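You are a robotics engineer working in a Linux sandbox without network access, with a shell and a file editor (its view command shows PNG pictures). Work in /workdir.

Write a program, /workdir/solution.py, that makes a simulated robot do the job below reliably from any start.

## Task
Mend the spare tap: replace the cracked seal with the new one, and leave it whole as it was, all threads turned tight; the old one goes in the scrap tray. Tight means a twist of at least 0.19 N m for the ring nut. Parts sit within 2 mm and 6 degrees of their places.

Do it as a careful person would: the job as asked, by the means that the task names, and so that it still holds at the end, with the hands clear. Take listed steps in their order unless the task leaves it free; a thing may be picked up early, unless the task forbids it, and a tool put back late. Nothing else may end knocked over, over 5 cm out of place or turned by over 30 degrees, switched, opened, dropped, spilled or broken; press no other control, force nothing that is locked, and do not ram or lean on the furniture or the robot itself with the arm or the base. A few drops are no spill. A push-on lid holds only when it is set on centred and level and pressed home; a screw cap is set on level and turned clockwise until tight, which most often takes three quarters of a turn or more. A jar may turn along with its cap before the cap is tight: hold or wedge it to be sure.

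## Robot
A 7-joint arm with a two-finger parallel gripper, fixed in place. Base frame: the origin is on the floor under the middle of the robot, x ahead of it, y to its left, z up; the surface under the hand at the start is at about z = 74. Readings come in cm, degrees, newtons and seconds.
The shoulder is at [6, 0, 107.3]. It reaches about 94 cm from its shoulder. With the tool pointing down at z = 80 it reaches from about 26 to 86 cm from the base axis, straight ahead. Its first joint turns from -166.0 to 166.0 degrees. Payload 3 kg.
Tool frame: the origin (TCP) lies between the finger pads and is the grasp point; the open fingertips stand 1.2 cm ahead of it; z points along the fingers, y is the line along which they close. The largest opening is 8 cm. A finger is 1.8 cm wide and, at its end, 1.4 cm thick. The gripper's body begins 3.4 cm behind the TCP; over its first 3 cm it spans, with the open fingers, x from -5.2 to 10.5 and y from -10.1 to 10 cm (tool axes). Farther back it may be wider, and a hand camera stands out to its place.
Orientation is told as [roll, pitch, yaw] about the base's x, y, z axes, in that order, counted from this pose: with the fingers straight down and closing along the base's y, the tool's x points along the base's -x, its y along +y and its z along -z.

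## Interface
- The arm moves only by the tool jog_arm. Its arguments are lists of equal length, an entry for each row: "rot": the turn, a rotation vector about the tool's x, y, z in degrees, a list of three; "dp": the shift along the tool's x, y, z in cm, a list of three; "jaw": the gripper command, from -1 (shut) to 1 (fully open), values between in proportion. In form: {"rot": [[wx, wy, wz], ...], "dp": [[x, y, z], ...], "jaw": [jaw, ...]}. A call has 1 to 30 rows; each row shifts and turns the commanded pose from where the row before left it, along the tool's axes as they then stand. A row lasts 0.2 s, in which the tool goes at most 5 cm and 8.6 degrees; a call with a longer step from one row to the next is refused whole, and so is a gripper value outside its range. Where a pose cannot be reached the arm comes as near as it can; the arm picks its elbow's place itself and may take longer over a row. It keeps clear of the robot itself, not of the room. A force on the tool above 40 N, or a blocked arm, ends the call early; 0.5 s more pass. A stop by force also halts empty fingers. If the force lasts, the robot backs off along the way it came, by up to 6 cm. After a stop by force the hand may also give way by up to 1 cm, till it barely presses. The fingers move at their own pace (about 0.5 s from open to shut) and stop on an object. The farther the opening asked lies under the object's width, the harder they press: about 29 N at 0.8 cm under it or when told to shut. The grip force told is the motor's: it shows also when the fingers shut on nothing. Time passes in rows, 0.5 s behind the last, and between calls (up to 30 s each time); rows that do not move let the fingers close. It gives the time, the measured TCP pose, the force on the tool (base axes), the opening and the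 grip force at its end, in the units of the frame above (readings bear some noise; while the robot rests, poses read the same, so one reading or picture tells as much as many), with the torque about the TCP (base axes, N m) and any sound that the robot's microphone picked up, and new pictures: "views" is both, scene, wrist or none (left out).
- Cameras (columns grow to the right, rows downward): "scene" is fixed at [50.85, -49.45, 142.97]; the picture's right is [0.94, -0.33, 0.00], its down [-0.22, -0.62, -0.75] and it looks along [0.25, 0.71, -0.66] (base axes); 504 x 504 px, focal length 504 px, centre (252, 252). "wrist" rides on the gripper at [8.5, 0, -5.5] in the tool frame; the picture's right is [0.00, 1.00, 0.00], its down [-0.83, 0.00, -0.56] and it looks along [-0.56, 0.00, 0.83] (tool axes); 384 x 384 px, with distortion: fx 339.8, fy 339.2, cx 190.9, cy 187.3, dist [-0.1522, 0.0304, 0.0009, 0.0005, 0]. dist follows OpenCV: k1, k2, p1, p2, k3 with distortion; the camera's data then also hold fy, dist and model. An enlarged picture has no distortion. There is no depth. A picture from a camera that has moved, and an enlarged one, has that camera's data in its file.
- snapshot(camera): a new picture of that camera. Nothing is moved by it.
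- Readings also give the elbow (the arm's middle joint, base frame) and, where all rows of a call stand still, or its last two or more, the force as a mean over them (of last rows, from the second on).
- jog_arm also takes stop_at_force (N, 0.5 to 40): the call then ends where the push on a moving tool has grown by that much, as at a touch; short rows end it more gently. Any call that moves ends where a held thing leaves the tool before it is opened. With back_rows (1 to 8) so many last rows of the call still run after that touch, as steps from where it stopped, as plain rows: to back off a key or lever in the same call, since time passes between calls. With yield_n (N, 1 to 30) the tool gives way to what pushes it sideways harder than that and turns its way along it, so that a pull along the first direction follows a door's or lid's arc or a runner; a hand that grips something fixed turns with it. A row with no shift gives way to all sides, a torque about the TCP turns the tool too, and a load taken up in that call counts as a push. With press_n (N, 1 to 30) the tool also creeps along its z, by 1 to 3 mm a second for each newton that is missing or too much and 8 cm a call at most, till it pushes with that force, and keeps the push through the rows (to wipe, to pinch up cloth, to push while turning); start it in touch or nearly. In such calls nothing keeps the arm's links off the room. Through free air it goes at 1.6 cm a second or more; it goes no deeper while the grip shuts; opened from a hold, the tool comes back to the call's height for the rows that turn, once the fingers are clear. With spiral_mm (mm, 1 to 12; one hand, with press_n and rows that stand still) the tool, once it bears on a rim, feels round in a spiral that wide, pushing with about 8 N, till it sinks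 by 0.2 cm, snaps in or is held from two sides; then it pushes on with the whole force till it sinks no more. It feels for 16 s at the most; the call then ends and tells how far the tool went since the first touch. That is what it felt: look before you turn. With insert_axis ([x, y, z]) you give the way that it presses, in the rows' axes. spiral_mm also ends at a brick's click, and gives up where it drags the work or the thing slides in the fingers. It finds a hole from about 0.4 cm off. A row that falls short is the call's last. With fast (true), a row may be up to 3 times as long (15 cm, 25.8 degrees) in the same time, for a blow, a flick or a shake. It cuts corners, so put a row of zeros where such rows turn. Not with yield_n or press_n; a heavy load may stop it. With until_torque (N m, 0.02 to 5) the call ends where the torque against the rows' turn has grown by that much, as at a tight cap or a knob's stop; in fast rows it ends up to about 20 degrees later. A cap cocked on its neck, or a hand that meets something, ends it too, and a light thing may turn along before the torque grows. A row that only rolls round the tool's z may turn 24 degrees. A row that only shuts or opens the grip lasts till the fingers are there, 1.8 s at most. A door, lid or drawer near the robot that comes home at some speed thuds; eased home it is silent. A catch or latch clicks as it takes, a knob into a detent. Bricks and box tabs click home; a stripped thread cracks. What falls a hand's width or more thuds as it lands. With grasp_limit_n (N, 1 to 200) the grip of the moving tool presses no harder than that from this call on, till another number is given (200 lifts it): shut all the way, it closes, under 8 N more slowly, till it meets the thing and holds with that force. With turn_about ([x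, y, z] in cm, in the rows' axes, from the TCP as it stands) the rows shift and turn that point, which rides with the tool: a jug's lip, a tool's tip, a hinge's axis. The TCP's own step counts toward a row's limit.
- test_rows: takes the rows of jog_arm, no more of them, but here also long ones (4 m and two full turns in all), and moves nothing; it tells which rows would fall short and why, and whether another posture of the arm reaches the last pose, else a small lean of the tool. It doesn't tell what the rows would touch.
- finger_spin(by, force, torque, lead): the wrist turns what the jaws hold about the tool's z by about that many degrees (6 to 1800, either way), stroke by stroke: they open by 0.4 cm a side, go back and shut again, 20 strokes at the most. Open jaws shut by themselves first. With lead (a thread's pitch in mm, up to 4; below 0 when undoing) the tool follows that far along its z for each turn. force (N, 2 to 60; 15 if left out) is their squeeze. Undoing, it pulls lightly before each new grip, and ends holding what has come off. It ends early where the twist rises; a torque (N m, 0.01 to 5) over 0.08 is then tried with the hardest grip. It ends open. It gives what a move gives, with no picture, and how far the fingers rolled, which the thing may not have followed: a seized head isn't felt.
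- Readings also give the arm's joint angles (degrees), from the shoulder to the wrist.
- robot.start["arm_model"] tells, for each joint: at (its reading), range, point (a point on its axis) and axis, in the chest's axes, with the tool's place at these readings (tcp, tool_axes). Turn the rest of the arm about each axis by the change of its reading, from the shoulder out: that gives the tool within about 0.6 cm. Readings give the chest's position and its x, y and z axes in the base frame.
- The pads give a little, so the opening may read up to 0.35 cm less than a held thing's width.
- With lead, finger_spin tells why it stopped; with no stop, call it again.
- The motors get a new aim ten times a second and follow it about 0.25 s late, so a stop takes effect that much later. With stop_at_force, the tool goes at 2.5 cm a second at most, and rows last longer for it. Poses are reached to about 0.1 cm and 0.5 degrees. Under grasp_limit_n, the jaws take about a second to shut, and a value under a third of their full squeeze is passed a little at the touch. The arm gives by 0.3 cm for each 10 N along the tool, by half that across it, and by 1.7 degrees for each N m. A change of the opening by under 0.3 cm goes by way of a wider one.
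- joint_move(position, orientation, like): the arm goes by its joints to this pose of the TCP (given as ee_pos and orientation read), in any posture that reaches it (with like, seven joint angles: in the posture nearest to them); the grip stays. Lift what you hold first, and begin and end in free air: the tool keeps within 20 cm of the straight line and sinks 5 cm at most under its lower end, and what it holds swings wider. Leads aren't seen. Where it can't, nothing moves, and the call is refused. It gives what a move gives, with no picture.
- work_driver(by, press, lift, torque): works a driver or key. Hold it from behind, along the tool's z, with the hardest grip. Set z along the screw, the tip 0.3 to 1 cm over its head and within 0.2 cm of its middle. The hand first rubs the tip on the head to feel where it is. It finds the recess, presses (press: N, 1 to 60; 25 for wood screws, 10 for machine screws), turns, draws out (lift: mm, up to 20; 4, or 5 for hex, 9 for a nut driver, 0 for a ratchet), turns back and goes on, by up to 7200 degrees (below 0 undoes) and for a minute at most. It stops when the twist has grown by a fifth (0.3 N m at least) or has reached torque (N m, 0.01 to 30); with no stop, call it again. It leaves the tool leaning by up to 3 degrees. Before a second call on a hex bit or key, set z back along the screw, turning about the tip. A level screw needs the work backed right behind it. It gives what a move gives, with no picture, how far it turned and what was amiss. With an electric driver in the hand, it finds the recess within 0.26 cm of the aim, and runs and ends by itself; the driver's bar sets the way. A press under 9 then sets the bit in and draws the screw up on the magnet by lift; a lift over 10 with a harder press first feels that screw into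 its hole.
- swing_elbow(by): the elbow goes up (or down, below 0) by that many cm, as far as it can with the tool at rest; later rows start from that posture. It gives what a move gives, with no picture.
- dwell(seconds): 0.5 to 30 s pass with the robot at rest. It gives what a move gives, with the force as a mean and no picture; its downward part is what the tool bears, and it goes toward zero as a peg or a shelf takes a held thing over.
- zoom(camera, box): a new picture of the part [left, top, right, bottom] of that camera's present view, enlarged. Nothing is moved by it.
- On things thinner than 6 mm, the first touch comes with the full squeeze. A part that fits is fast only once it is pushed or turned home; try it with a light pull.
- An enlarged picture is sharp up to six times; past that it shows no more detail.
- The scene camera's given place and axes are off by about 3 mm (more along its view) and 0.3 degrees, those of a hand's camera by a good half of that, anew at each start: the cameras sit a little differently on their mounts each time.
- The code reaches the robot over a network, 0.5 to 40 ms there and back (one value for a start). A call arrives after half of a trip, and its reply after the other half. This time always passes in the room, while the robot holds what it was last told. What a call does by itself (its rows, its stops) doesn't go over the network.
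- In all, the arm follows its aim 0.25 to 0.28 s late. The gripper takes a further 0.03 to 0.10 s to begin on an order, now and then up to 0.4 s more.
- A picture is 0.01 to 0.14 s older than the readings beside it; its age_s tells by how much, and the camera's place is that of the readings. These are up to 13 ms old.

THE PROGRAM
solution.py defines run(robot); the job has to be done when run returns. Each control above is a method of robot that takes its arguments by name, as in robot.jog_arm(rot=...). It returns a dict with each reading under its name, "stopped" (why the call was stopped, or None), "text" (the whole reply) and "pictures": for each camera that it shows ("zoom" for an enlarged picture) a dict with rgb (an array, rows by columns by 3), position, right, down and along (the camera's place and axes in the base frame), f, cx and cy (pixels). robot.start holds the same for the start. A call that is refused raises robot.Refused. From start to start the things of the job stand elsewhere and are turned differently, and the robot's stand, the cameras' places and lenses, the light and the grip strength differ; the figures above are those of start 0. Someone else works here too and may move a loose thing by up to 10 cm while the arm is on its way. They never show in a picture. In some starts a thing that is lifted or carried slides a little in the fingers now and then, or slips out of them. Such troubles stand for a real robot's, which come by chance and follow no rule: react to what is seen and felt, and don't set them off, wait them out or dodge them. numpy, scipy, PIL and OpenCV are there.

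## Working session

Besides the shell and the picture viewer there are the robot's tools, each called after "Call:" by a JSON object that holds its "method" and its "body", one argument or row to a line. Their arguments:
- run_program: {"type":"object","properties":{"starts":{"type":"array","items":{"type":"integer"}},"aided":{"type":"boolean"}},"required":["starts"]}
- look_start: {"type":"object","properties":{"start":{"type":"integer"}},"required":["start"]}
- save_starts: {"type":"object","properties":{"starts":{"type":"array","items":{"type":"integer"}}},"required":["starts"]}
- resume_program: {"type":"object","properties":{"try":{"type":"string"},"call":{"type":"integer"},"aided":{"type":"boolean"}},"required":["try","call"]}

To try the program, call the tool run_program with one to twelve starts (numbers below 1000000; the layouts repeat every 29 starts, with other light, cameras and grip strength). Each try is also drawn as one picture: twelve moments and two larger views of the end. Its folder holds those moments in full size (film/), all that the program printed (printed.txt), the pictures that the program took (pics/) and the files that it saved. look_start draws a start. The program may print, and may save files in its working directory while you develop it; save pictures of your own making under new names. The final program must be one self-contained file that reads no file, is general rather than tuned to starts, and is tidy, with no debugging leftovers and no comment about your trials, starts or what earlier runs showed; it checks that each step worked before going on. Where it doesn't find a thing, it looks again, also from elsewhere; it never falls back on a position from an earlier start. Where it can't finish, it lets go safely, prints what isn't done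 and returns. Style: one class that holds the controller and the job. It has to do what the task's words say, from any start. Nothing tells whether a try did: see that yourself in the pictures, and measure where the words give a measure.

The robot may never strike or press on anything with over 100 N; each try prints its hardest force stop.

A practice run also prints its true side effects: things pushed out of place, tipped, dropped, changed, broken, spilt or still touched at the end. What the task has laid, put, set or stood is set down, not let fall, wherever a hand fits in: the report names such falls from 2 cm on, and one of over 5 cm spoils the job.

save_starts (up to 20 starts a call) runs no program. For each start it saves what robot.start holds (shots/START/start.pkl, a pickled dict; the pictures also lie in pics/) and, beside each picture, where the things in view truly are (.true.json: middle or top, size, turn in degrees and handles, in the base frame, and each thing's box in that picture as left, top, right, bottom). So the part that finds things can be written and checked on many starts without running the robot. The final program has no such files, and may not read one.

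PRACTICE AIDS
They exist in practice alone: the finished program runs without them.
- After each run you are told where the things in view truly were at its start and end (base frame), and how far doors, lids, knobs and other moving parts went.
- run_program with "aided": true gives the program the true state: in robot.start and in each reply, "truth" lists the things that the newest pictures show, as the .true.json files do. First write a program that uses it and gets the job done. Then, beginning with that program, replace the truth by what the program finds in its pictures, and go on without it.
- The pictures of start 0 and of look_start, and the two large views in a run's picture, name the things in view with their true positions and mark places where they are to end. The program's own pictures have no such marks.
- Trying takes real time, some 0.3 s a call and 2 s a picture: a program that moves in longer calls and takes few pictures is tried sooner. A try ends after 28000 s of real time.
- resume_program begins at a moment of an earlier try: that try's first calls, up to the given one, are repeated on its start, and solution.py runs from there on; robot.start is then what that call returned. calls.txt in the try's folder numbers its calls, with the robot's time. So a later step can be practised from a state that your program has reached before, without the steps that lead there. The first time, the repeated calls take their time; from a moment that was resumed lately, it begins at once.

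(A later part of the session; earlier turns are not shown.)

```bash
cd /workdir && sed -n 830,1211p src/e_class.py
```

```text
        raise RuntimeError(f'the {self.held} stands proud of its seat')

    # ---- setting fallen parts right

    def seize(self, name, p, R):
        """Takes a part in whatever attitude it lies. It counts as lost until it is seen again."""
        self.come_down(name, p, R, (name,))
        self.lose(name)
        self.squeeze(25)
        if self.width < 0.4:
            raise RuntimeError(f'the fingers shut on nothing instead of on the {name}')
        origin, axes = self.poses[name]
        self.held, self.grip, self.in_hand = name, self.width, (self.R.T @ (origin - self.p), self.R.T @ axes)

    def lay_out(self, poses, path):
        """Carries the held part to an open place, takes the tool along a path there and lets go. The
        path, and the poses that the part goes through, are told from that place and may be turned."""
        name, plan = self.held, np.concatenate([placed(footprint(self.held), pose) for pose in poses])
        spins = [turn('z', swing) for swing in range(-180, 180, 30)]
        option, spot = self.roomy_place([(angle_between(spin, LEVEL) / 120, plan @ spin.T,
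                                          [(spin @ p, spin @ R) for p, R in (path[0], path[-1])]) for spin in spins], True)
        (p, R), *onward = [(spot + spins[option] @ p, spins[option] @ R) for p, R in path]
        self.travel(p + 3 * UP, R)
        self.feel(p, R, 3, 0.2)
        self.squeeze(3)
        for p, R in onward:
            self.move(p, R, 1.0, spin=4)
        self.poses[name] = at_height(spot, self.table), LEVEL
        self.open(min(8.0, self.width + 2))
        self.move(self.p - 4 * self.R[:, 2], self.R, 1.0)

    def move_aside(self, name):
        """Moves a part out of a cramped place, by any grip that there is room for."""
        (origin, axes), grips = self.poses[name], []
        for point, opening, skew in HOLDS.get(name, [((0, 0, 0.7), 6.7, 90)]):
            p, choices = placed(point, (origin, axes)), []
            for swing, tilt, lift in product(np.arange(0, 360, 22.5), (0, 22, 44), (0, 0.9)):
                R = side_hand(azimuth_of(axes[:, 0]) + swing, tilt)
                if abs(wrap(2 * swing)) <= 2 * skew:
                    choices.append((tilt / 30 + lift, at_height(p, max(p[2] + lift, self.table + 0.2 + hand_depth(R, opening))), R))
            grips.append((*self.roomiest(choices, opening, (name,)), opening))
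        p, R, opening = max(grips, key=lambda grip: min(self.clearance(*grip, (name,)), 0.7))
        if self.clearance(p, R, opening, (name,)) < -MAP_MARGIN:
            raise RuntimeError(f'the {name} lies where the hand cannot get at it')
        self.open(opening)
        self.travel(p + 18 * UP, R)
        self.seize(name, p, R)
        pose = rolling(name, (np.zeros(3), axes), UP, 0)[0]
        p, R = self.tool_for(pose)
        self.lay_out([pose], [(at_height(p, max(p[2] - 0.8, hand_depth(R, opening))), R)])

    def turn_over(self, name):
        """Rights a part that lies upside down: as far as it can by the hand's own lean, and the rest
        by tipping it over its edge on the table while it pivots between the pads."""
        (origin, axes), (height, pivot, back, ahead) = self.poses[name], TURNING[name]
        bearings = [azimuth_of(axes[:, 0])] if name == 'lever' else self.bearing(origin) + np.arange(-120, 121, 30)
        choices = []
        for R in (hand(bearing, back) for bearing in bearings):
            p = origin + height * axes[:, 2] - R @ pivot
            choices.append((0, p - R[:, 2] * max(0, self.table + 0.2 + hand_depth(R, 8) - p[2]), R))
        p, R = self.roomiest(choices, self.opening(name), (name,))
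        if not self.approach(name, p, R, self.opening(name)):
            return
        self.seize(name, p, R)
        axis, pivot = R[:, 1], placed(height * UP, self.in_hand) * (1, 0, 1)
        poses = rolling(name, (np.zeros(3), turn_about(axis, back + ahead) @ axes), axis, 150 - back - ahead)
        path = []
        for pose, lean in zip(poses, np.linspace(ahead, 45, len(poses))):
            R = turn_about(axis, back + lean) @ self.R
            p = placed(height * UP, pose) - R @ pivot
            path.append((at_height(p, max(p[2] - 0.15, hand_depth(R, self.width) + 0.2)), R))
        self.lay_out([poses[0], poses[-1]], path)

    def topple(self, name):
        """Tips a part that lies on its side onto its base, by pressing lightly on its top and dragging that along."""
        (origin, axes), (_, _, radius, length) = self.poses[name], BOXES[name][0]
        forth = heading(azimuth_of(-axes[:, 2]))
        top = origin + (0.9 - 0.42 * length) * forth + (radius + 1.2) * UP
        p, R = self.roomiest([(0, top, hand(azimuth_of(side * forth))) for side in (-1, 1)], 0, (name,))
        sweep = placed(footprint(name), (origin + radius * forth, turn_about(np.cross(UP, forth), 90) @ axes))
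        if self.heights((name,))[cells(sweep)].any() or self.clearance(p + 2 * radius * forth, R, 0, (name,)) < 0:
            self.move_aside(name)
        elif self.approach(name, p, R, 0):
            self.lose(name)
            if self.feel(p - UP, R, 2, 0.3):
                self.line(self.p + 1.8 * radius * forth, R, 0.16, eased=False, press_n=3)
            self.move(self.p + 6 * UP, R, 2.2)

    def dress_spout(self):
        """Sees to it that the glide ring lies squarely on the spout, which stands on the table. The fingers
        shut round its top from several sides: that centres the ring, and tells by its width whether it is there."""
        origin, axes = self.poses['spout']
        p, azimuth = origin + 5.1 * UP, azimuth_of(axes[:, 0])
        azimuth += 180 * (abs(wrap(azimuth - self.bearing(origin) - 45)) > 90)
        turns, widths = [hand(azimuth + swing) for swing in (45, -45, 0, 45, -45)], []
        if min(self.clearance(p, R, without=('spout',)) for R in turns[:3]) < 0 or lean_of(axes) > 3 or origin[2] > self.table + 0.3:
            self.move_aside('spout')
            return
        self.open()
        self.travel(p + 8 * UP, turns[0])
        self.come_down('spout', p, turns[0], ('spout',))
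        for R in turns:
            self.move(p, R)
            self.squeeze(15)
            widths.append(self.width)
            self.open()
        self.move(p + 8 * UP, self.R, 2.2)
        self.dressed = np.median(widths) > PARTS['glide ring']['width'] - 0.1
        if not self.dressed:
            self.fetch_glide_ring()

    def fetch_glide_ring(self):
        """Finds the glide ring, which has come off the spout, and lays it on again."""
        top = self.poses['spout'][0] + 5 * UP
        self.poses['glide ring'] = self.poses['spout']
        self.lose('glide ring')
        self.pick_up('glide ring')
        pose = top, turn('z', self.bearing(top) + 45)
        p, R = self.tool_for(pose)
        self.travel(p + 3 * UP, R)
        self.measure_hold()
        p, R = self.tool_for(pose)
        self.settle(p + UP, R)
        if not self.feel(p - 0.6 * UP, R, 3, 0.15):
            raise RuntimeError('the spout is not felt under the glide ring')
        self.lose(self.release(7))

    # ---- the nut

    def twist(self, angle, lead, step=24, **options):
        """Lets the fingers move, then rolls the tool, clockwise from above if angle is positive."""
        count = max(1, int(np.ceil(abs(angle) / step)))
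        parts = np.r_[0, np.full(count, angle / count)]
        return self.jog(np.outer(parts, UP), np.outer(parts * lead / 360, UP), **options)

    def roll_of_hand(self):
        """The hand's turn from the arm's bearing, counted through the wrist's own range."""
        return wrap(azimuth_of(self.R[:, 1]) - 90 - self.bearing(self.p) - sum(STROKE) / 2) + sum(STROKE) / 2

    def reach_back(self, roll):
        """Opens the fingers and rolls them round the nut to a new turn."""
        self.jaw = 0.5
        self.twist(self.roll_of_hand() - roll, 0)
        nut = self.poses['nut'][0]
        self.move(at_height(nut, max(nut[2], self.seat('nut')[0][2]) + PARTS['nut']['grasp'][2]), hand(self.bearing(nut) + roll))

    def turn_nut(self, angle, force, lead=PITCH, **options):
        """Grips and turns the nut and keeps count of its height. Returns whether it went all the way."""
        before, self.jaw = self.roll_of_hand(), -1.0
        done = self.twist(angle, lead, grasp_limit_n=force, **options)
        self.check_width('nut', PARTS['nut']['width'])
        origin, axes = self.poses['nut']
        self.poses['nut'] = origin + (self.roll_of_hand() - before) / 360 * PITCH * UP, axes
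        return done

    def nut_is_free(self):
        """Gives the nut a light pull."""
        p, R = self.p, self.R
        self.squeeze(25)
        self.rest()
        before = self.reply['mean force'][2]
        self.move(p + 0.3 * UP, R, 0.2, rest=3)
        if abs(self.reply['mean force'][2] - before) < 3:
            self.poses['nut'] = self.poses['nut'][0] + self.p - p, self.poses['nut'][1]
            return True
        self.move(p, R)
        return False

    def unscrew_nut(self):
        self.held = None
        for stroke in range(16):
            self.reach_back(STROKE[0])
            if not self.turn_nut(STROKE[0] - STROKE[1], 200 if stroke < 2 else 15):
                raise RuntimeError(f"the hand was stopped while undoing the nut ({self.reply['stopped']})")
            if self.poses['nut'][0][2] > self.seat('nut')[0][2] + 0.85 and self.nut_is_free():
                self.take_hold('nut')
                return
        raise RuntimeError('the nut does not come off its thread')

    def screw_on_nut(self):
        """Runs the nut down its thread and turns it tight."""
        for stroke in range(16):
            if not self.turn_nut(self.roll_of_hand() - STROKE[0], 15, until_torque=0.12) and self.tighten_nut():
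                return
            self.reach_back(STROKE[1])
        raise RuntimeError('the nut does not come tight')

    def tighten_nut(self):
        """Turns on with the hardest grip. Returns whether the nut bore well over the twist asked for."""
        self.reach_back(STROKE[1] - 60)
        self.squeeze(200)
        slack, borne = self.reply['torque'][2], 0
        for _ in range(14):
            self.turn_nut(6, 200, lead=0, step=3)
            twist = self.reply['torque'][2] - slack
            borne += twist > 1.25 * TIGHT
            if twist > 2.2 * TIGHT or borne >= 5:
                return True
        return False

    # ---- the steps of the job

    def fetch(self, name):
        """Takes a part in hand: off the tap, where it is the topmost, or from wherever else it is."""
        if not self.on_tap(name):
            return self.pick_up(name)
        origin, axes = self.poses[name]
        if 'seal' in name:
            if self.seated(name):
                self.poses[name] = self.seat(name)
            p, R = self.shaft_grip()
            p = p + self.poses[name][0] - self.seat(name)[0]
            self.open()
            self.travel(p + 16 * UP, R)
        elif name == 'spout':
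            p, R = self.table_grip(name)
            self.travel(p + 13 * UP, R)
        elif name == 'lever':
            p, R = placed(PARTS[name]['grasp'], (origin, axes)), hand(azimuth_of(axes[:, 0]) + 180)
            self.travel(at_height(p, self.p[2]), R)
        else:
            p, R = origin + PARTS[name]['grasp'], hand(azimuth_of(self.R[:, 1]) - 90)
        self.grasp(name, p, R, ('body',))
        if name == 'nut':
            self.unscrew_nut()
        self.lift_off()

    def take_off(self, name):
        """Takes the topmost part off the tap and lays it on the table."""
        self.locate(name)
        self.fetch(name)
        self.park()

    def scrap_old_seal(self):
        name = 'old seal'
        self.locate(name)
        if self.in_tray(name):
            return
        self.fetch(name)
        for _ in range(3):
            p, R = self.tray_grip()
            self.travel(p + 17 * UP, R)
            if self.follow_tray() < 1.5:
                break
        self.measure_hold()
        R = self.R
        p = self.poses['tray'][0] + 2.4 * UP - R @ (self.in_hand[0] + self.in_hand[1][:, 2] / 2)
        self.move(p + 5 * UP, R)
        if self.feel(p + 0.6 * UP, R, 5) or not self.feel(p - 1.8 * UP, R, 2.5, 0.15):
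            raise RuntimeError('the floor of the tray was not felt where it should be')
        self.release(6.3)
        self.poses[name] = at_height(self.poses[name][0], self.table + 0.4), LEVEL
        if not self.confirm(name):
            self.hunt(name)
        if not self.in_tray(name):
            raise RuntimeError('the old seal does not lie in the tray')

    def in_tray(self, name):
        origin, axes = self.poses['tray']
        return np.all(abs((self.poses[name][0] - origin) @ axes) < (4.5, 3.5, 1.5))

    def follow_tray(self):
        """Finds the tray from where the hand is, or else from higher up. Returns how far it has moved."""
        old = self.poses['tray']
        for distance in (0, 45, 55):
            if distance:
                self.rise(self.table + distance - 12)
            view = self.photo()
            for reach, spin in ((1.6, 12), (12, 45)):
                pose = search_outline([view], TRAY[::2], old, LEVEL, (reach, reach, 0, 0, 0, spin), (0.4, 0.4, 0, 0, 0, 4))[0]
                pose, share = fit_outline([view], TRAY, pose, LEVEL, (0.3, 0.3, 0, 0, 0, 2))
                r, g, b = sample(log_colour(view, 1), project(view, rectangle(10, 8, 1, 10)[:, 0] @ pose[1].T + pose[0])).T
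                if share > 0.35 and np.mean(r - g > 0.5) > 0.55:
                    self.poses['tray'] = pose
                    return np.linalg.norm(pose[0] - old[0])
        raise RuntimeError('the scrap tray is not to be seen')

    def fit_new_seal(self):
        """The seal can be picked off the table only with a steep hand and seated only with a level
        one, so the hand swings round it, lightly held, once the shaft keeps it upright."""
        name = 'new seal'
        self.locate(name)
        if self.on_tap(name) and not self.seated(name):
            self.take_off(name)
        if not self.on_tap(name):
            self.inspect_tap()
            self.pick_up(name)
            level = self.shaft_grip()[1]
            azimuth = azimuth_of(level[:, 2])
            self.lower_onto_tap(turn('z', azimuth + 180), 9.6)
            centre = self.held_pose()[0] + UP / 2
            pivot = self.R.T @ (centre - self.p)
            self.squeeze(4)
            for tilt in (55, 66, 78, 70):
                R = side_hand(azimuth, tilt)
                self.move(centre - R @ pivot, R, spin=4)
            self.squeeze(8)
            self.in_hand = pivot - R.T @ UP / 2, R.T @ turn('z', azimuth + 180)
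            self.give_way()
            self.slide_to(PARTS[name]['seat'] + 1, 6, 0.3)
            self.press_home(3, 0.9)
            self.release(8)
        self.check_seated(name)

    def put_on(self, name):
        """Takes a part from the table and sets it in its seat; one left on the tap by a failed attempt comes off first."""
        self.locate(name)
        if self.on_tap(name) and (name == 'nut' or not self.seated(name)):
            self.take_off(name)
        if not self.on_tap(name):
            self.pick_up(name)
            body = self.poses['body']
            if name in ('lever', 'spout'):
                axes = body[1]
            else:
                axes = turn('z', self.bearing(body[0]) + 135) if name == 'nut' else turn('z', azimuth_of(self.R[:, 1]) - 90)
            if name == 'nut':
                self.lower_onto_tap(axes, 12.3)
                self.poses[name], self.held = self.held_pose(), None
                self.screw_on_nut()
                self.take_hold(name)
            else:
                self.lower_onto_tap(axes, PARTS[name]['seat'] + 0.3)
                self.press_home(7)
            self.release(self.opening(name))
        self.check_seated(name)

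    def seated(self, name):
        (origin, axes), (place, square) = self.poses[name], self.seat(name)
        if name in ('lever', 'spout') and abs(wrap(azimuth_of(axes[:, 0]) - azimuth_of(square[:, 0]))) > 5:
            return False
        return abs(origin[2] - place[2]) < 0.45 and (name != 'spout' or self.dressed)

    def check_seated(self, name):
        if not self.seen_on_tap(name):
            raise RuntimeError(f'the {name} is not seen on the tap')
        if not self.seated(name):
            raise RuntimeError(f'the {name} does not sit as it should')

    def clear_hand(self):
        """Lays down whatever is held and lifts the open hand out of the work."""
        try:
            if self.held and self.held not in self.lost:
                if np.linalg.norm((self.held_pose()[0] - self.poses['body'][0])[:2]) < 2:
                    self.lift_off()
                self.park()
        except RuntimeError as trouble:
            print(f'While emptying the hand: {trouble}')
        if self.held:
            self.lose(self.held)
            self.poses[self.held], self.held = self.held_pose(), None
            self.feel(at_height(self.p, self.table + hand_depth(self.R, 8) + 0.2), self.R, 4, 0.3)
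        self.open(min(8.0, self.width + 2.5))
        self.line(at_height(self.p, max(self.p[2], self.table + 24)), self.R, 2.0)

    def steps(self):
        steps = [('find the tap', self.find_tap), ('look the table over', self.plan_room)]
        steps += [(f'take off the {name}', partial(self.take_off, name)) for name in ('lever', 'cover', 'nut', 'spout')]
        steps += [('put the old seal in the tray', self.scrap_old_seal), ('fit the new seal', self.fit_new_seal)]
        return steps + [(f'put back the {name}', partial(self.put_on, name)) for name in ('spout', 'nut', 'cover', 'lever')]

    def work(self):
        steps = self.steps()
        for index, (words, step) in enumerate(steps):
            for attempt in range(ATTEMPTS):
                try:
                    if attempt and index > 1:
                        self.inspect_tap()
                    step()
                    break
                except (RuntimeError, self.robot.Refused) as trouble:
                    print(f'Trying to {words}: {trouble}')
                    self.clear_hand()
            else:
                print('Not done: ' + '; '.join(words for words, _ in steps[index:]))
                return
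        self.clear_hand()
        print('The tap is whole again with its new seal, and the old seal lies in the tray.')


def run(robot):
    TapMender(robot).work()
```

```bash
cd /workdir && cat src/c_vision.py src/d_parts.py
```

```text
# ---------------------------------------------------------------- pictures

def project(view, points):
    """Pixel coordinates of base-frame points."""
    local = (np.asarray(points) - view['origin']) @ view['axes']
    depth = np.maximum(local[..., 2], 0.01)
    x, y = np.clip(local[..., 0] / depth, -3, 3), np.clip(local[..., 1] / depth, -3, 3)
    k1, k2, p1, p2 = view['dist'][:4]
    r2 = np.minimum(x * x + y * y, 1.0)
    gain = 1 + k1 * r2 + k2 * r2 * r2
    x, y = x * gain + 2 * p1 * x * y + p2 * (r2 + 2 * x * x), y * gain + p1 * (r2 + 2 * y * y) + 2 * p2 * x * y
    return np.stack([x, y], axis=-1) * view['focal'] + view['centre']


def on_plane(view, pixel, z):
    """Where the ray through a pixel of an undistorted picture meets the height z."""
    ray = view['axes'] @ np.r_[(pixel - view['centre']) / view['focal'], 1]
    return view['origin'] + ray * (z - view['origin'][2]) / ray[2]


def sample(image, pixels):
    pixels = np.asarray(pixels, np.float32)
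    flat = pixels.reshape(-1, pixels.shape[-2], 2)
    values = cv2.remap(np.asarray(image, np.float32), flat, None, cv2.INTER_LINEAR)
    return values.reshape(pixels.shape[:-1] + image.shape[2:])


def log_colour(view, blur):
    return np.log(cv2.GaussianBlur(view['rgb'].astype(np.float32), (0, 0), blur) + 8)


def slopes(image):
    return cv2.Sobel(image, -1, 1, 0) / 8, cv2.Sobel(image, -1, 0, 1) / 8


def table_mask(view, least=0.012):
    """Pixels of the bare table top: the smooth, greenish patches that fill at least that share of the picture."""
    colour = log_colour(view, 1.5)
    green = colour[..., 1] - (colour[..., 0] + colour[..., 2]) / 2
    smooth = (np.hypot(*slopes(colour)).max(axis=2) < 0.02) & (np.hypot(*slopes(green)) < 0.008)
    smooth = cv2.morphologyEx(smooth.astype(np.uint8), cv2.MORPH_OPEN, np.ones((3, 3)))
    labels = cv2.connectedComponents(smooth, connectivity=4)[1]
    area = np.bincount(labels.ravel())
    tint, warmth = (np.bincount(labels.ravel(), v.ravel()) / np.maximum(area, 1)
                    for v in (green, colour[..., 0] - colour[..., 2]))
    area[0] = 0
    main = np.argmax(area * np.clip(tint + 0.01, 0, 0.06))
    alike = (area > least * labels.size) & (abs(tint - tint[main]) < 0.04) & (abs(warmth - warmth[main]) < 0.25)
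    return alike[labels] & (green > tint[main] - 0.075)


def silhouette(view):
    """The view with a picture that is light only where the hue is not the table's. Chrome mirrors
    the table in its steep faces, and shows best by the other hue of its upper ones."""
    colour, table = log_colour(view, 1.0), table_mask(view)
    hue = np.stack([(colour[..., 1] - (colour[..., 0] + colour[..., 2]) / 2) / 0.08, (colour[..., 0] - colour[..., 2]) / 0.5])
    hue -= np.median(hue[:, table], axis=1)[:, None, None] if table.any() else 0
    strange = np.clip(np.hypot(np.minimum(hue[0], 0), hue[1]) - 0.3, 0, 1) * ~table
    return dict(view, rgb=100 * np.exp(0.3 * strange)[..., None].repeat(3, axis=2))


def outline_pixels(view, edges, pose):
    """Pixels, unit normals and visibility of a part's edge samples at one pose or at many."""
    origin, back = pose[0][..., None, :], np.swapaxes(pose[1], -1, -2)
    points, tangents, shown = edges[:, 0] @ back + origin, edges[:, 1] @ back, True
    sight = unit(view['origin'] - points)
    if edges[:, 3].any():
        aside = np.cross(tangents, sight)
        points = points + edges[:, 3] * unit(aside)
        shown = (np.linalg.norm(aside, axis=-1) > 0.7) | ~edges[:, 3].any(axis=1)
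    pixels = project(view, points)
    normals = unit(project(view, points + 0.02 * tangents) - pixels)[..., ::-1] * [1, -1]
    facing = np.sum(edges[:, 2] @ back * sight, axis=-1)
    inside = np.all((pixels > 2) & (pixels < len(view['rgb']) - 3), axis=-1)
    return pixels, normals, shown & inside & ((facing > 0.08) | ~edges[:, 2].any(axis=1))


def edge_contrast(gradient, pixels, normals):
    """The colour step across the normals, less the step along them."""
    gx, gy = sample(gradient[0], pixels), sample(gradient[1], pixels)
    nx, ny = normals[..., :1].astype(np.float32), normals[..., 1:].astype(np.float32)
    across, along = np.linalg.norm(gx * nx + gy * ny, axis=-1), np.linalg.norm(gx * ny - gy * nx, axis=-1)
    return np.maximum(across - along, 0)


def colour_gradient(view, blur):
    return [g * 2.5 * np.hypot(blur, 1) for g in slopes(log_colour(view, blur))]


def match(views, edges, poses, tolerance):
    """How well, from 0 to 1, a part's edges lie on those in the pictures, at each of many poses."""
    scores = np.zeros(len(poses[0]))
    for view in views:
        scale = view['focal'][0] / np.linalg.norm(poses[0].mean(axis=0) - view['origin'])
        gradient = colour_gradient(view, max(1.0, 0.45 * scale * tolerance))
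        for chunk in np.array_split(np.arange(len(scores)), 1 + len(scores) // 2000):
            pixels, normals, shown = outline_pixels(view, edges, (poses[0][chunk], poses[1][chunk]))
            contrast = edge_contrast(gradient, pixels, normals)
            scores[chunk] += np.sum(shown * contrast / (contrast + 0.15), axis=1) / np.maximum(shown.sum(axis=1), len(edges) / 2)
    return scores / len(views)


def search_outline(views, edges, pose, frame, reach, step, keep=1):
    """The poses, on a grid round pose, at which a part's edges best match the pictures.
    reach and step each hold three shifts and three turns along frame's axes."""
    ranges = [np.arange(-round(r / s), round(r / s) + 1) * s if r else [0.0] for r, s in zip(reach, step)]
    changes = np.stack(np.meshgrid(*ranges), axis=-1).reshape(-1, 6)
    scores, best = match(views, edges, displaced(pose, frame, changes), max(step[:3])), []
    for _ in range(keep):
        change = changes[scores.argmax()]
        best.append(displaced(pose, frame, change))
        scores[np.linalg.norm(changes[:, :3] - change[:3], axis=1) < min(2, np.ptp(edges[:, 0, 0]) / 2)] = -1
    return best


def polish(views, edges, pose, spread):
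    """Climbs from a pose to the best match nearby; spread is how far each coordinate may be off.
    Returns the score and the pose."""
    trials = np.r_[np.zeros((1, 6)), np.random.default_rng(0).normal(size=(50 * np.count_nonzero(spread), 6)) * spread]
    for shrink in 0.75 ** np.arange(9):
        poses = displaced(pose, LEVEL, trials * shrink)
        scores = match(views, edges, poses, max(0.1, 0.5 * shrink))
        pose = poses[0][scores.argmax()], poses[1][scores.argmax()]
    return scores.max(), pose


def fit_outline(views, edges, pose, frame, spread):
    """Draws a part's edges onto those in the pictures; spread is how far each of the six
    coordinates may be off. Returns the pose and the share of the edges that were found."""
    spread, change, share = np.array(spread, float), np.zeros(6), 0.0
    gradients = [colour_gradient(view, 1.0) for view in views]
    for window in (0.2, 0.15, 0.1, 0.08, 0.06, 0.05, 0.05):
        rows, targets, hits, count = [np.eye(6)], [-change / np.maximum(spread, 1e-9)], 0, 0
        for view, gradient in zip(views, gradients):
            scale = view['focal'][0] / np.linalg.norm(pose[0] - view['origin'])
            span = max(2.0, window * scale)
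            pixels, normals, shown = outline_pixels(view, edges, displaced(pose, frame, change))
            nudged = outline_pixels(view, edges, displaced(pose, frame, change + 0.01 * np.diag(spread)))[0]
            jacobian = np.sum((nudged - pixels) * normals, axis=-1).T / 0.01
            offsets = np.linspace(-1.5, 1.5, 49) * span
            profile = edge_contrast(gradient, pixels[:, None] + offsets[:, None] * normals[:, None], normals[:, None])
            peaks = (profile[:, 1:-1] > profile[:, :-2]) & (profile[:, 1:-1] >= profile[:, 2:])
            merit = peaks * profile[:, 1:-1] * np.exp(-0.5 * (offsets[1:-1] / span) ** 2)
            index = merit.argmax(axis=1) + 1
            offset, contrast = offsets[index], profile[np.arange(len(index)), index] * peaks.any(axis=1)
            weight = shown * contrast / (contrast + 0.1) / (1 + (2.5 * offset / span) ** 2)
            gain = np.sqrt(weight) / (0.04 * scale)
            rows.append(jacobian * gain[:, None])
            targets.append(offset * gain)
            hits += np.sum(shown & (contrast > 0.05) & (abs(offset) < max(1.2, 0.04 * scale)))
            count += max(shown.sum(), len(edges) / 3)
        change += spread * np.linalg.lstsq(np.vstack(rows), np.concatenate(targets), rcond=None)[0]
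        share = hits / count
    return displaced(pose, frame, change), share


def tint(view, points):
    """Logarithms of red, green and blue at base-frame points."""
    return sample(log_colour(view, 0.7), project(view, points)).T


# ---------------------------------------------------------------- the things of the job

# Heights over the table.
PLATE_TOP, STEM_TOP, DOTS_TOP = 1.2, 16.4, 17.62
LEVER_TOP, DOT_RADIUS, DOT_GAP = 2.78, 0.28, 1.0
PITCH = 0.15                                    # of the nut's thread
LEVER_SAG = 3.2                                 # how far its handle's weight tips it on the stem
STROKE = (-75, 165)                             # the hand's turns from the arm's bearing that bound a stroke
NUDGES = [(0, 0), (0.08, 0), (-0.08, 0), (0, 0.08), (0, -0.08), (0.17, 0), (-0.17, 0), (0, 0.17), (0, -0.17)]
TIGHT = 0.19                                    # N m
STIFFNESS = 67                                  # of the arm across the tool, N / cm

PLATE = rectangle(12, 16, PLATE_TOP - 0.1, 25)
STEM = rectangle(0.885, 0.885, STEM_TOP - 0.05, 10)
CORE = np.concatenate([STEM, circle(1.085, 13.92), circle(1.655, 12.82)])
TRAY = rectangle(12.5, 10.5, 2.3, 20)
RING = np.concatenate([circle(2.55, 0.94), circle(1.99, 0.91), circle(2.55, 0.055, 1), circle(2.0, 0.06, -1)])
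DOT = circle(DOT_RADIUS, 0, 0, 24)
DOTS = np.concatenate([circle(DOT_RADIUS, LEVER_TOP, 0, 24, (0, side * DOT_GAP / 2)) for side in (-1, 1)])
LEVER = np.concatenate([segment((2.8, side * y, z), (7, side * y, z), 8) for side in (-1, 1) for y, z in ((0.8, 2.02), (0.59, 2.37))]
                       + [segment((x, -0.5, z), (x, 0.5, z), 10) for x, z in ((7.51, 2.09), (7.3, 2.37))]
                       + [circle(1.92, 2.32, 0, 24), DOTS])
PIPE = np.concatenate([segment((3.5, y, 2.8), (12, y, 4.8), 12) for y in (-0.85, -0.6, 0.6, 0.85)])

# Edges of the parts that hold however they lie, and the attitudes in which they come to rest.
SHAPES = {
    'lever': np.concatenate([drum(1.92, 2.34), faced(rectangle(0.95, 0.95, 0, 4), -UP), faced(DOTS[::3], UP),
                             segment((7.4, -0.5, 2), (7.4, 0.5, 2), 6)]
                            + [segment((2.2, 0.68 * y, 2 + 0.36 * z), (7.2, 0.68 * y, 2 + 0.36 * z), 12, (0, 0.7 * y, 0.7 * z))
                               for y in (-1, 1) for z in (-1, 1)]),
    'cover': np.concatenate([drum(2.35, 0.885), circle(1.895, 1.4, face=1), bore(1.15, 1.4)]),
    'nut': np.concatenate([drum(2.31, 1.69), circle(1.225, 1.69, face=1), circle(1.93, 0, face=-1), circle(1.225, 1.3, face=-1)]),
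    'spout': np.concatenate([drum(2.45, 5), bore(2.02, 5), rod((2.8, 0, 2.65), (12.3, 0, 5.05), 0.72, 32),
                             rod((13.7, 0, 4), (13.7, 0, 0.2), 0.85, 10), circle(0.95, 0.1, 1, 16, (13.7, 0), -1)]),
    'glide ring': RING, 'old seal': RING, 'new seal': RING,
}
RESTS = {'lever': [(0, 0), (180, 0), (90, 9), (-90, 9)], 'spout': [(0, 0), (90, 6), (-90, 6)],
         'cover': [(0, 0), (180, 0), (90, 0)], 'nut': [(0, 0), (180, 0), (90, 0)]}

# How a part that lies upside down is turned over: the height of the point that is gripped, that point in
# the tool frame, and how far the hand leans, first back and then ahead.
TURNING = {'lever': (1.2, (0, 0, 0.3), 30, 75), 'cover': (0.45, (0.3, 0, 0.65), 33, 58), 'nut': (0.85, (0.3, 0, 0.65), 33, 58)}

# Places by which a part can be pinched however it lies: the middle, the opening, and by how
# many degrees the fingers may be turned from square to its handle or pipe.
HOLDS = {'lever': [((5, 0, 2), 3.2, 10), ((0, 0, 1.3), 6.3, 50), ((5, 0, 2), 6, 50)],
         'spout': [((5.5, 0, 3.4), 3.5, 10), ((9, 0, 4.2), 3.5, 10), ((0, 0, 4.1), 7, 50), ((6.5, 0, 3.6), 6.5, 50)]}

GREY = (-0.8, -0.4), (0.5, 0.04)

# seat: height of the underside on the tap; entry: where it first fits closely on the way down;
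# grasp: the TCP in the part's frame; width, squeeze: opening and force of the grip;
# edges: its outline on the table or tap, and held: as the hand camera sees it in the fingers;
# face: radius and height of the top; colour: bounds on that top's warmth and greenness;
# boxes: (from x, to x, half width, top) for the room map.
PARTS = {
    'lever': dict(seat=14.8, entry=16.1, grasp=(0, 0, 1.6), width=3.95, squeeze=25, held=LEVER,
                  edges=np.concatenate([circle(1.93, 2.34), circle(1.97, 0, 1)]), face=(1.4, 2.6), colour=GREY,
                  boxes=[(-2, 2, 2, 2.8), (0, 7.6, 0.8, 2.5)]),
    'cover': dict(seat=13.2, entry=14.0, grasp=(0, 0, 1.4), width=4.65, squeeze=20,
                  edges=np.concatenate([circle(1.895, 1.4), circle(1.15, 1.4), circle(2.35, 0.885, 1), circle(2.35, 0, 1)]),
                  face=(1.5, 1.4), colour=GREY, boxes=[(-2.4, 2.4, 2.4, 1.4)]),
    'nut': dict(seat=11.5, entry=12.8, grasp=(0, 0, 1.85), width=4.65, squeeze=25,
                edges=np.concatenate([circle(2.305, 1.68), circle(1.225, 1.69), circle(2.32, 0.01, 1)]),
                face=(1.8, 1.7), colour=((-0.4, 0.17), (4, 1)), boxes=[(-2.4, 2.4, 2.4, 1.7)]),
    'spout': dict(seat=5.5, entry=12.8, grasp=(5, 0, 3.8), width=1.87, squeeze=200,
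                  edges=shifted(RING, 5 * UP), held=np.concatenate([shifted(RING, 5 * UP), circle(2.02, 0.05, 0, 60)]),
                  face=(2.3, 6), colour=GREY, boxes=[(-2.6, 2.6, 2.6, 6), (0, 15, 1.2, 6.6)]),
    'glide ring': dict(grasp=(0, 0, 1.4), width=5.05, squeeze=12,
                       edges=RING, face=(2.3, 1), colour=GREY, boxes=[(-2.6, 2.6, 2.6, 1)]),
    'old seal': dict(seat=4.5, entry=12.8, grasp=(-0.21, 0, 1.68), width=5.05, squeeze=12,
                     edges=RING, face=(2.3, 1), colour=((0.1, -0.4), (1.6, 0.05)), boxes=[(-2.6, 2.6, 2.6, 1)]),
    'new seal': dict(seat=4.5, entry=12.8, grasp=(-0.21, 0, 1.68), width=5.05, squeeze=10,
                     edges=RING, face=(2.3, 1), colour=((-4, -0.4), (-0.55, 0.06)), boxes=[(-2.6, 2.6, 2.6, 1)]),
}
BOXES = dict({name: part['boxes'] for name, part in PARTS.items()},
             body=[(-6, 6, 8, PLATE_TOP), (-2.6, 2.6, 2.6, STEM_TOP)], tray=[(-6.6, 6.6, 5.6, 2.5)])

# Views of the lever's dots that tie the camera to the tool: the hand's turn from the arm's
# bearing, its lean outward and sideways, and the dots' place in the tool frame.
CALIBRATION_VIEWS = [(0, 10, 0, (-5, 0, 15)), (-50, 0, 0, (-7, 0, 6.5)), (-15, 25, 0, (5.5, 0, 8)),
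                     (25, 5, 20, (1, 5, 7.5)), (65, 5, -20, (1, -5, 7.5)), (105, 25, 0, (-3, 0, 7)),
                     (150, 0, 0, (5.5, 0, 7)), (130, 0, 0, (0, 0, 5.5))]


def find_dots(view, top, reach):
    """The places of the lever's red and blue dot, lying level within reach of top; or None."""
    reds, blues = [], []
    for pose in search_outline([view], DOT, (top, LEVEL), LEVEL, (reach, reach, 0, 0, 0, 0), (0.06,) * 6, 14):
        r, g, b = np.median(tint(view, pose[0] + 0.6 * DOT[:, 0]), axis=1)
        for spots, strength in ((reds, r - (g + b) / 2), (blues, b - (r + g) / 2)):
            if strength > 0.15:
                (centre, _), share = fit_outline([view], DOT, pose, LEVEL, (0.05, 0.05, 0, 0, 0, 0))
                if share > 0.6:
                    spots.append((share + min(strength, 0.6), centre))
    pairs = [(a + b, red, blue) for a, red in reds for b, blue in blues if abs(np.linalg.norm(red - blue) - DOT_GAP) < 0.15]
    return np.array(max(pairs, key=lambda pair: pair[0])[1:]) if pairs else None


def right_colour(name, view, points):
    """The share of the points at which the picture has the colour of a part's top."""
    r, g, b = tint(view, points)
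    low, high = PARTS[name]['colour']
    colours = np.c_[r - b, g - (r + b) / 2]
    return np.mean(np.all((colours > low) & (colours < high), axis=1))


def size_of(name):
    return np.ptp(SHAPES[name][:, 0, 0])


def best_match(name, views, starts, reach, least):
    """The pose of a part, if it is seen, from some guesses at its attitude and the place of its
    middle. reach is how far that may be off, across and up. It is taken to lie askew only if it must be."""
    shape, size = SHAPES[name], size_of(name)
    middle, step = (shape[:, 0].min(axis=0) + shape[:, 0].max(axis=0)) / 2 * (reach[1] == 0), 0.2 + size / 45
    views, fits = views + [silhouette(view) for view in views], []
    for place, axes in starts:
        edges = shifted(shape, -middle)
        pose = place - min(edges[:, 0] @ axes[2]) * UP, axes
        edges = edges[(edges[:, 2] @ axes[2] > 0.05) | ~edges[:, 2].any(axis=1)]
        spin = (size > 6 or abs(axes[2, 2]) < 0.5) * 150 * step / size
        pose = search_outline(views if reach[1] else views[::len(views) // 2], edges[::3], pose, LEVEL,
                              (reach[0], reach[0], reach[1], 0, 0, spin and 180), (step, step, step, 0, 0, spin))[0]
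        fits.append((*polish(views, edges, pose, (step, step, reach[1] and step, 0, 0, spin)), edges, spin))
    for _, level, edges, spin in fits[:] if max(fit[0] for fit in fits) < least + 0.08 else ():
        score, pose = polish(views, edges, level, (step, step, 0.5, 45 / size, 45 / size, spin))
        if abs(lean_of(pose[1]) - lean_of(level[1])) < 35:
            fits.append((score - 0.05, pose))
    score, (place, axes) = max(fits, key=lambda fit: fit[0])[:2]
    pose = place - axes @ middle, axes
    if score > least and (size > 6 or abs(axes[2, 2]) < 0.5 or right_colour(name, views[0], face_of(name, pose)) > 0.4):
        return pose


def face_of(name, pose):
    return placed(circle(*PARTS[name]['face'])[:, 0], pose)


def rolling(name, pose, axis, angle):
    """The poses that a part goes through as it is tipped over its lowest edge on a floor at height 0."""
    hull, (origin, axes), poses = SHAPES[name][:, 0], pose, []
    count = int(np.ceil(max(angle, 0) / 8))
    for _ in range(count + 1):
        origin = at_height(origin, -min(hull @ axes[2]))
        poses.append((origin, axes))
        edge, step = min(placed(hull, (origin, axes)), key=lambda point: point[2]), turn_about(axis, angle / max(count, 1))
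        origin, axes = edge + step @ (origin - edge), step @ axes
    return poses


def unhidden(edges, view, pose, tap):
    """Those edge samples of a part that the bare core of the tap does not hide."""
    points = edges[:, 0] @ pose[1].T + pose[0]
    rays = view['origin'] - points
    path = points - tap + np.linspace(0.3, 13, 60)[:, None, None] * rays / rays[:, 2:]
    radius = np.select([path[..., 2] < z for z in (12.8, 14, STEM_TOP)], (1.95, 1.08, 0.6))
    return edges[np.all(np.linalg.norm(path[..., :2], axis=-1) >= radius, axis=0)]


def hand_points(opening):
    """Points on the skin of the fingers, gripper body, camera and wrist, in the tool frame."""
    half = opening / 2
    points = [(x, side * y, z) for x in (-0.9, 0.9) for side in (-1, 1)
              for y, z in ((half, 1.2), (half + 1.4, 1.2), (half + 1.6, -0.6), (half + 2.6, -2.5))]
    points += [(side * x, y, z) for side in (-1, 1) for y in np.linspace(-10, 10, 11) for x, z in ((1.7, -3.3), (3, -9))]
    points += [(x, y, z) for y in (-1.6, 1.6)
               for x, z in ((-2.9, -4.5), (-5.2, -4.5), (-5.2, -8.4), (5, -7.5), (7.5, -6.2), (9.3, -4.9), (11, -7.1))]
    points += [(r * np.cos(a), r * np.sin(a), z) for r, z in ((5, -13), (6, -18), (7, -24))
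               for a in np.arange(8) * np.pi / 4]
    return np.array(points, float)


def hand_depth(R, opening):
    """How far the hand reaches below the TCP."""
    return -min(hand_points(opening) @ R[2])


def corners_of(name, pose, margin=0.0):
    """The corners of each of a thing's boxes."""
    return [placed([(x, y, z) for x in (start - margin, end + margin) for y in (-half - margin, half + margin) for z in (0, top)], pose)
            for start, end, half, top in BOXES[name]]


def footprint(name):
    """Points that cover a thing's ground plan, in its own frame."""
    return np.array([(x, y, 0.0) for start, end, half, _ in BOXES[name]
                     for x in np.linspace(start, end, 2 + int((end - start) / 2.5)) for y in (-half, 0, half)])


def depth_of(name, axes):
    """How far a round part in that attitude reaches below its origin."""
    return BOXES[name][0][2] * np.sin(np.radians(lean_of(axes)))


def cells(points):
    """Room map indices of points."""
    index = np.clip(np.round((np.asarray(points)[..., :2] - GRID[0]) / CELL).astype(int), 0, len(GRID) - 1)
    return index[..., 0], index[..., 1]


def fill_hull(image, points, value):
    rows, columns = cells(points)
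    patch = cv2.fillConvexPoly(np.zeros(image.shape, np.uint8), cv2.convexHull(np.c_[columns, rows].astype(np.int32)), 1)
    return np.where(patch > 0, np.maximum(image, value), image)


def distance_from(mask):
    """Signed distance of each map cell from the masked ones."""
    outside, inside = (cv2.distanceTransform(m.astype(np.uint8), cv2.DIST_L2, 5) for m in (~mask, mask))
    return np.clip(outside - inside, -200, 200) * CELL


def to_map(view, image, z):
    """An image of the view's size, laid on the room map at height z."""
    points = np.stack(np.broadcast_arrays(GRID[:, None], GRID[None, :], z), axis=-1)
    ahead = (points - view['origin']) @ view['axes'][:, 2] > 1
    return sample(image, project(view, points)) * ahead


def best_rectangles(mask, bare, length, width, count):
    """Centres, turns and scores of the rectangles that the mask fills and the bare table surrounds."""
    mask, bare = mask[::2, ::2].astype(np.float32), bare[::2, ::2].astype(np.float32)
    offsets = np.stack(np.meshgrid(*[np.arange(-15, 16) * 2 * CELL] * 2, indexing='ij'), axis=-1)
    angles, scores = np.arange(0, 180, 6), []

    def mean_over(image, kernel):
        return cv2.filter2D(image, -1, (kernel / kernel.sum()).astype(np.float32))

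    for angle in angles:
        beyond = np.max(abs(offsets @ turn('z', angle)[:2, :2]) - [length / 2, width / 2], axis=-1)
        filled = mean_over(mask, np.clip(0.5 - beyond, 0, 1)) - mean_over(mask, (beyond > 0.3) & (beyond < 2.5))
        scores.append(filled * (0.2 + mean_over(bare, (beyond > 1) & (beyond < 5))))
    x, y = np.meshgrid(GRID[::2], GRID[::2], indexing='ij')
    scores, found = np.array(scores) * (np.hypot(x, y) < 95), []
    for _ in range(count):
        k, i, j = np.unravel_index(scores.argmax(), scores.shape)
        found.append((np.array([x[i, j], y[i, j]]), angles[k], scores[k, i, j]))
        scores *= np.hypot(x - x[i, j], y - y[i, j]) > 10
    return found
```

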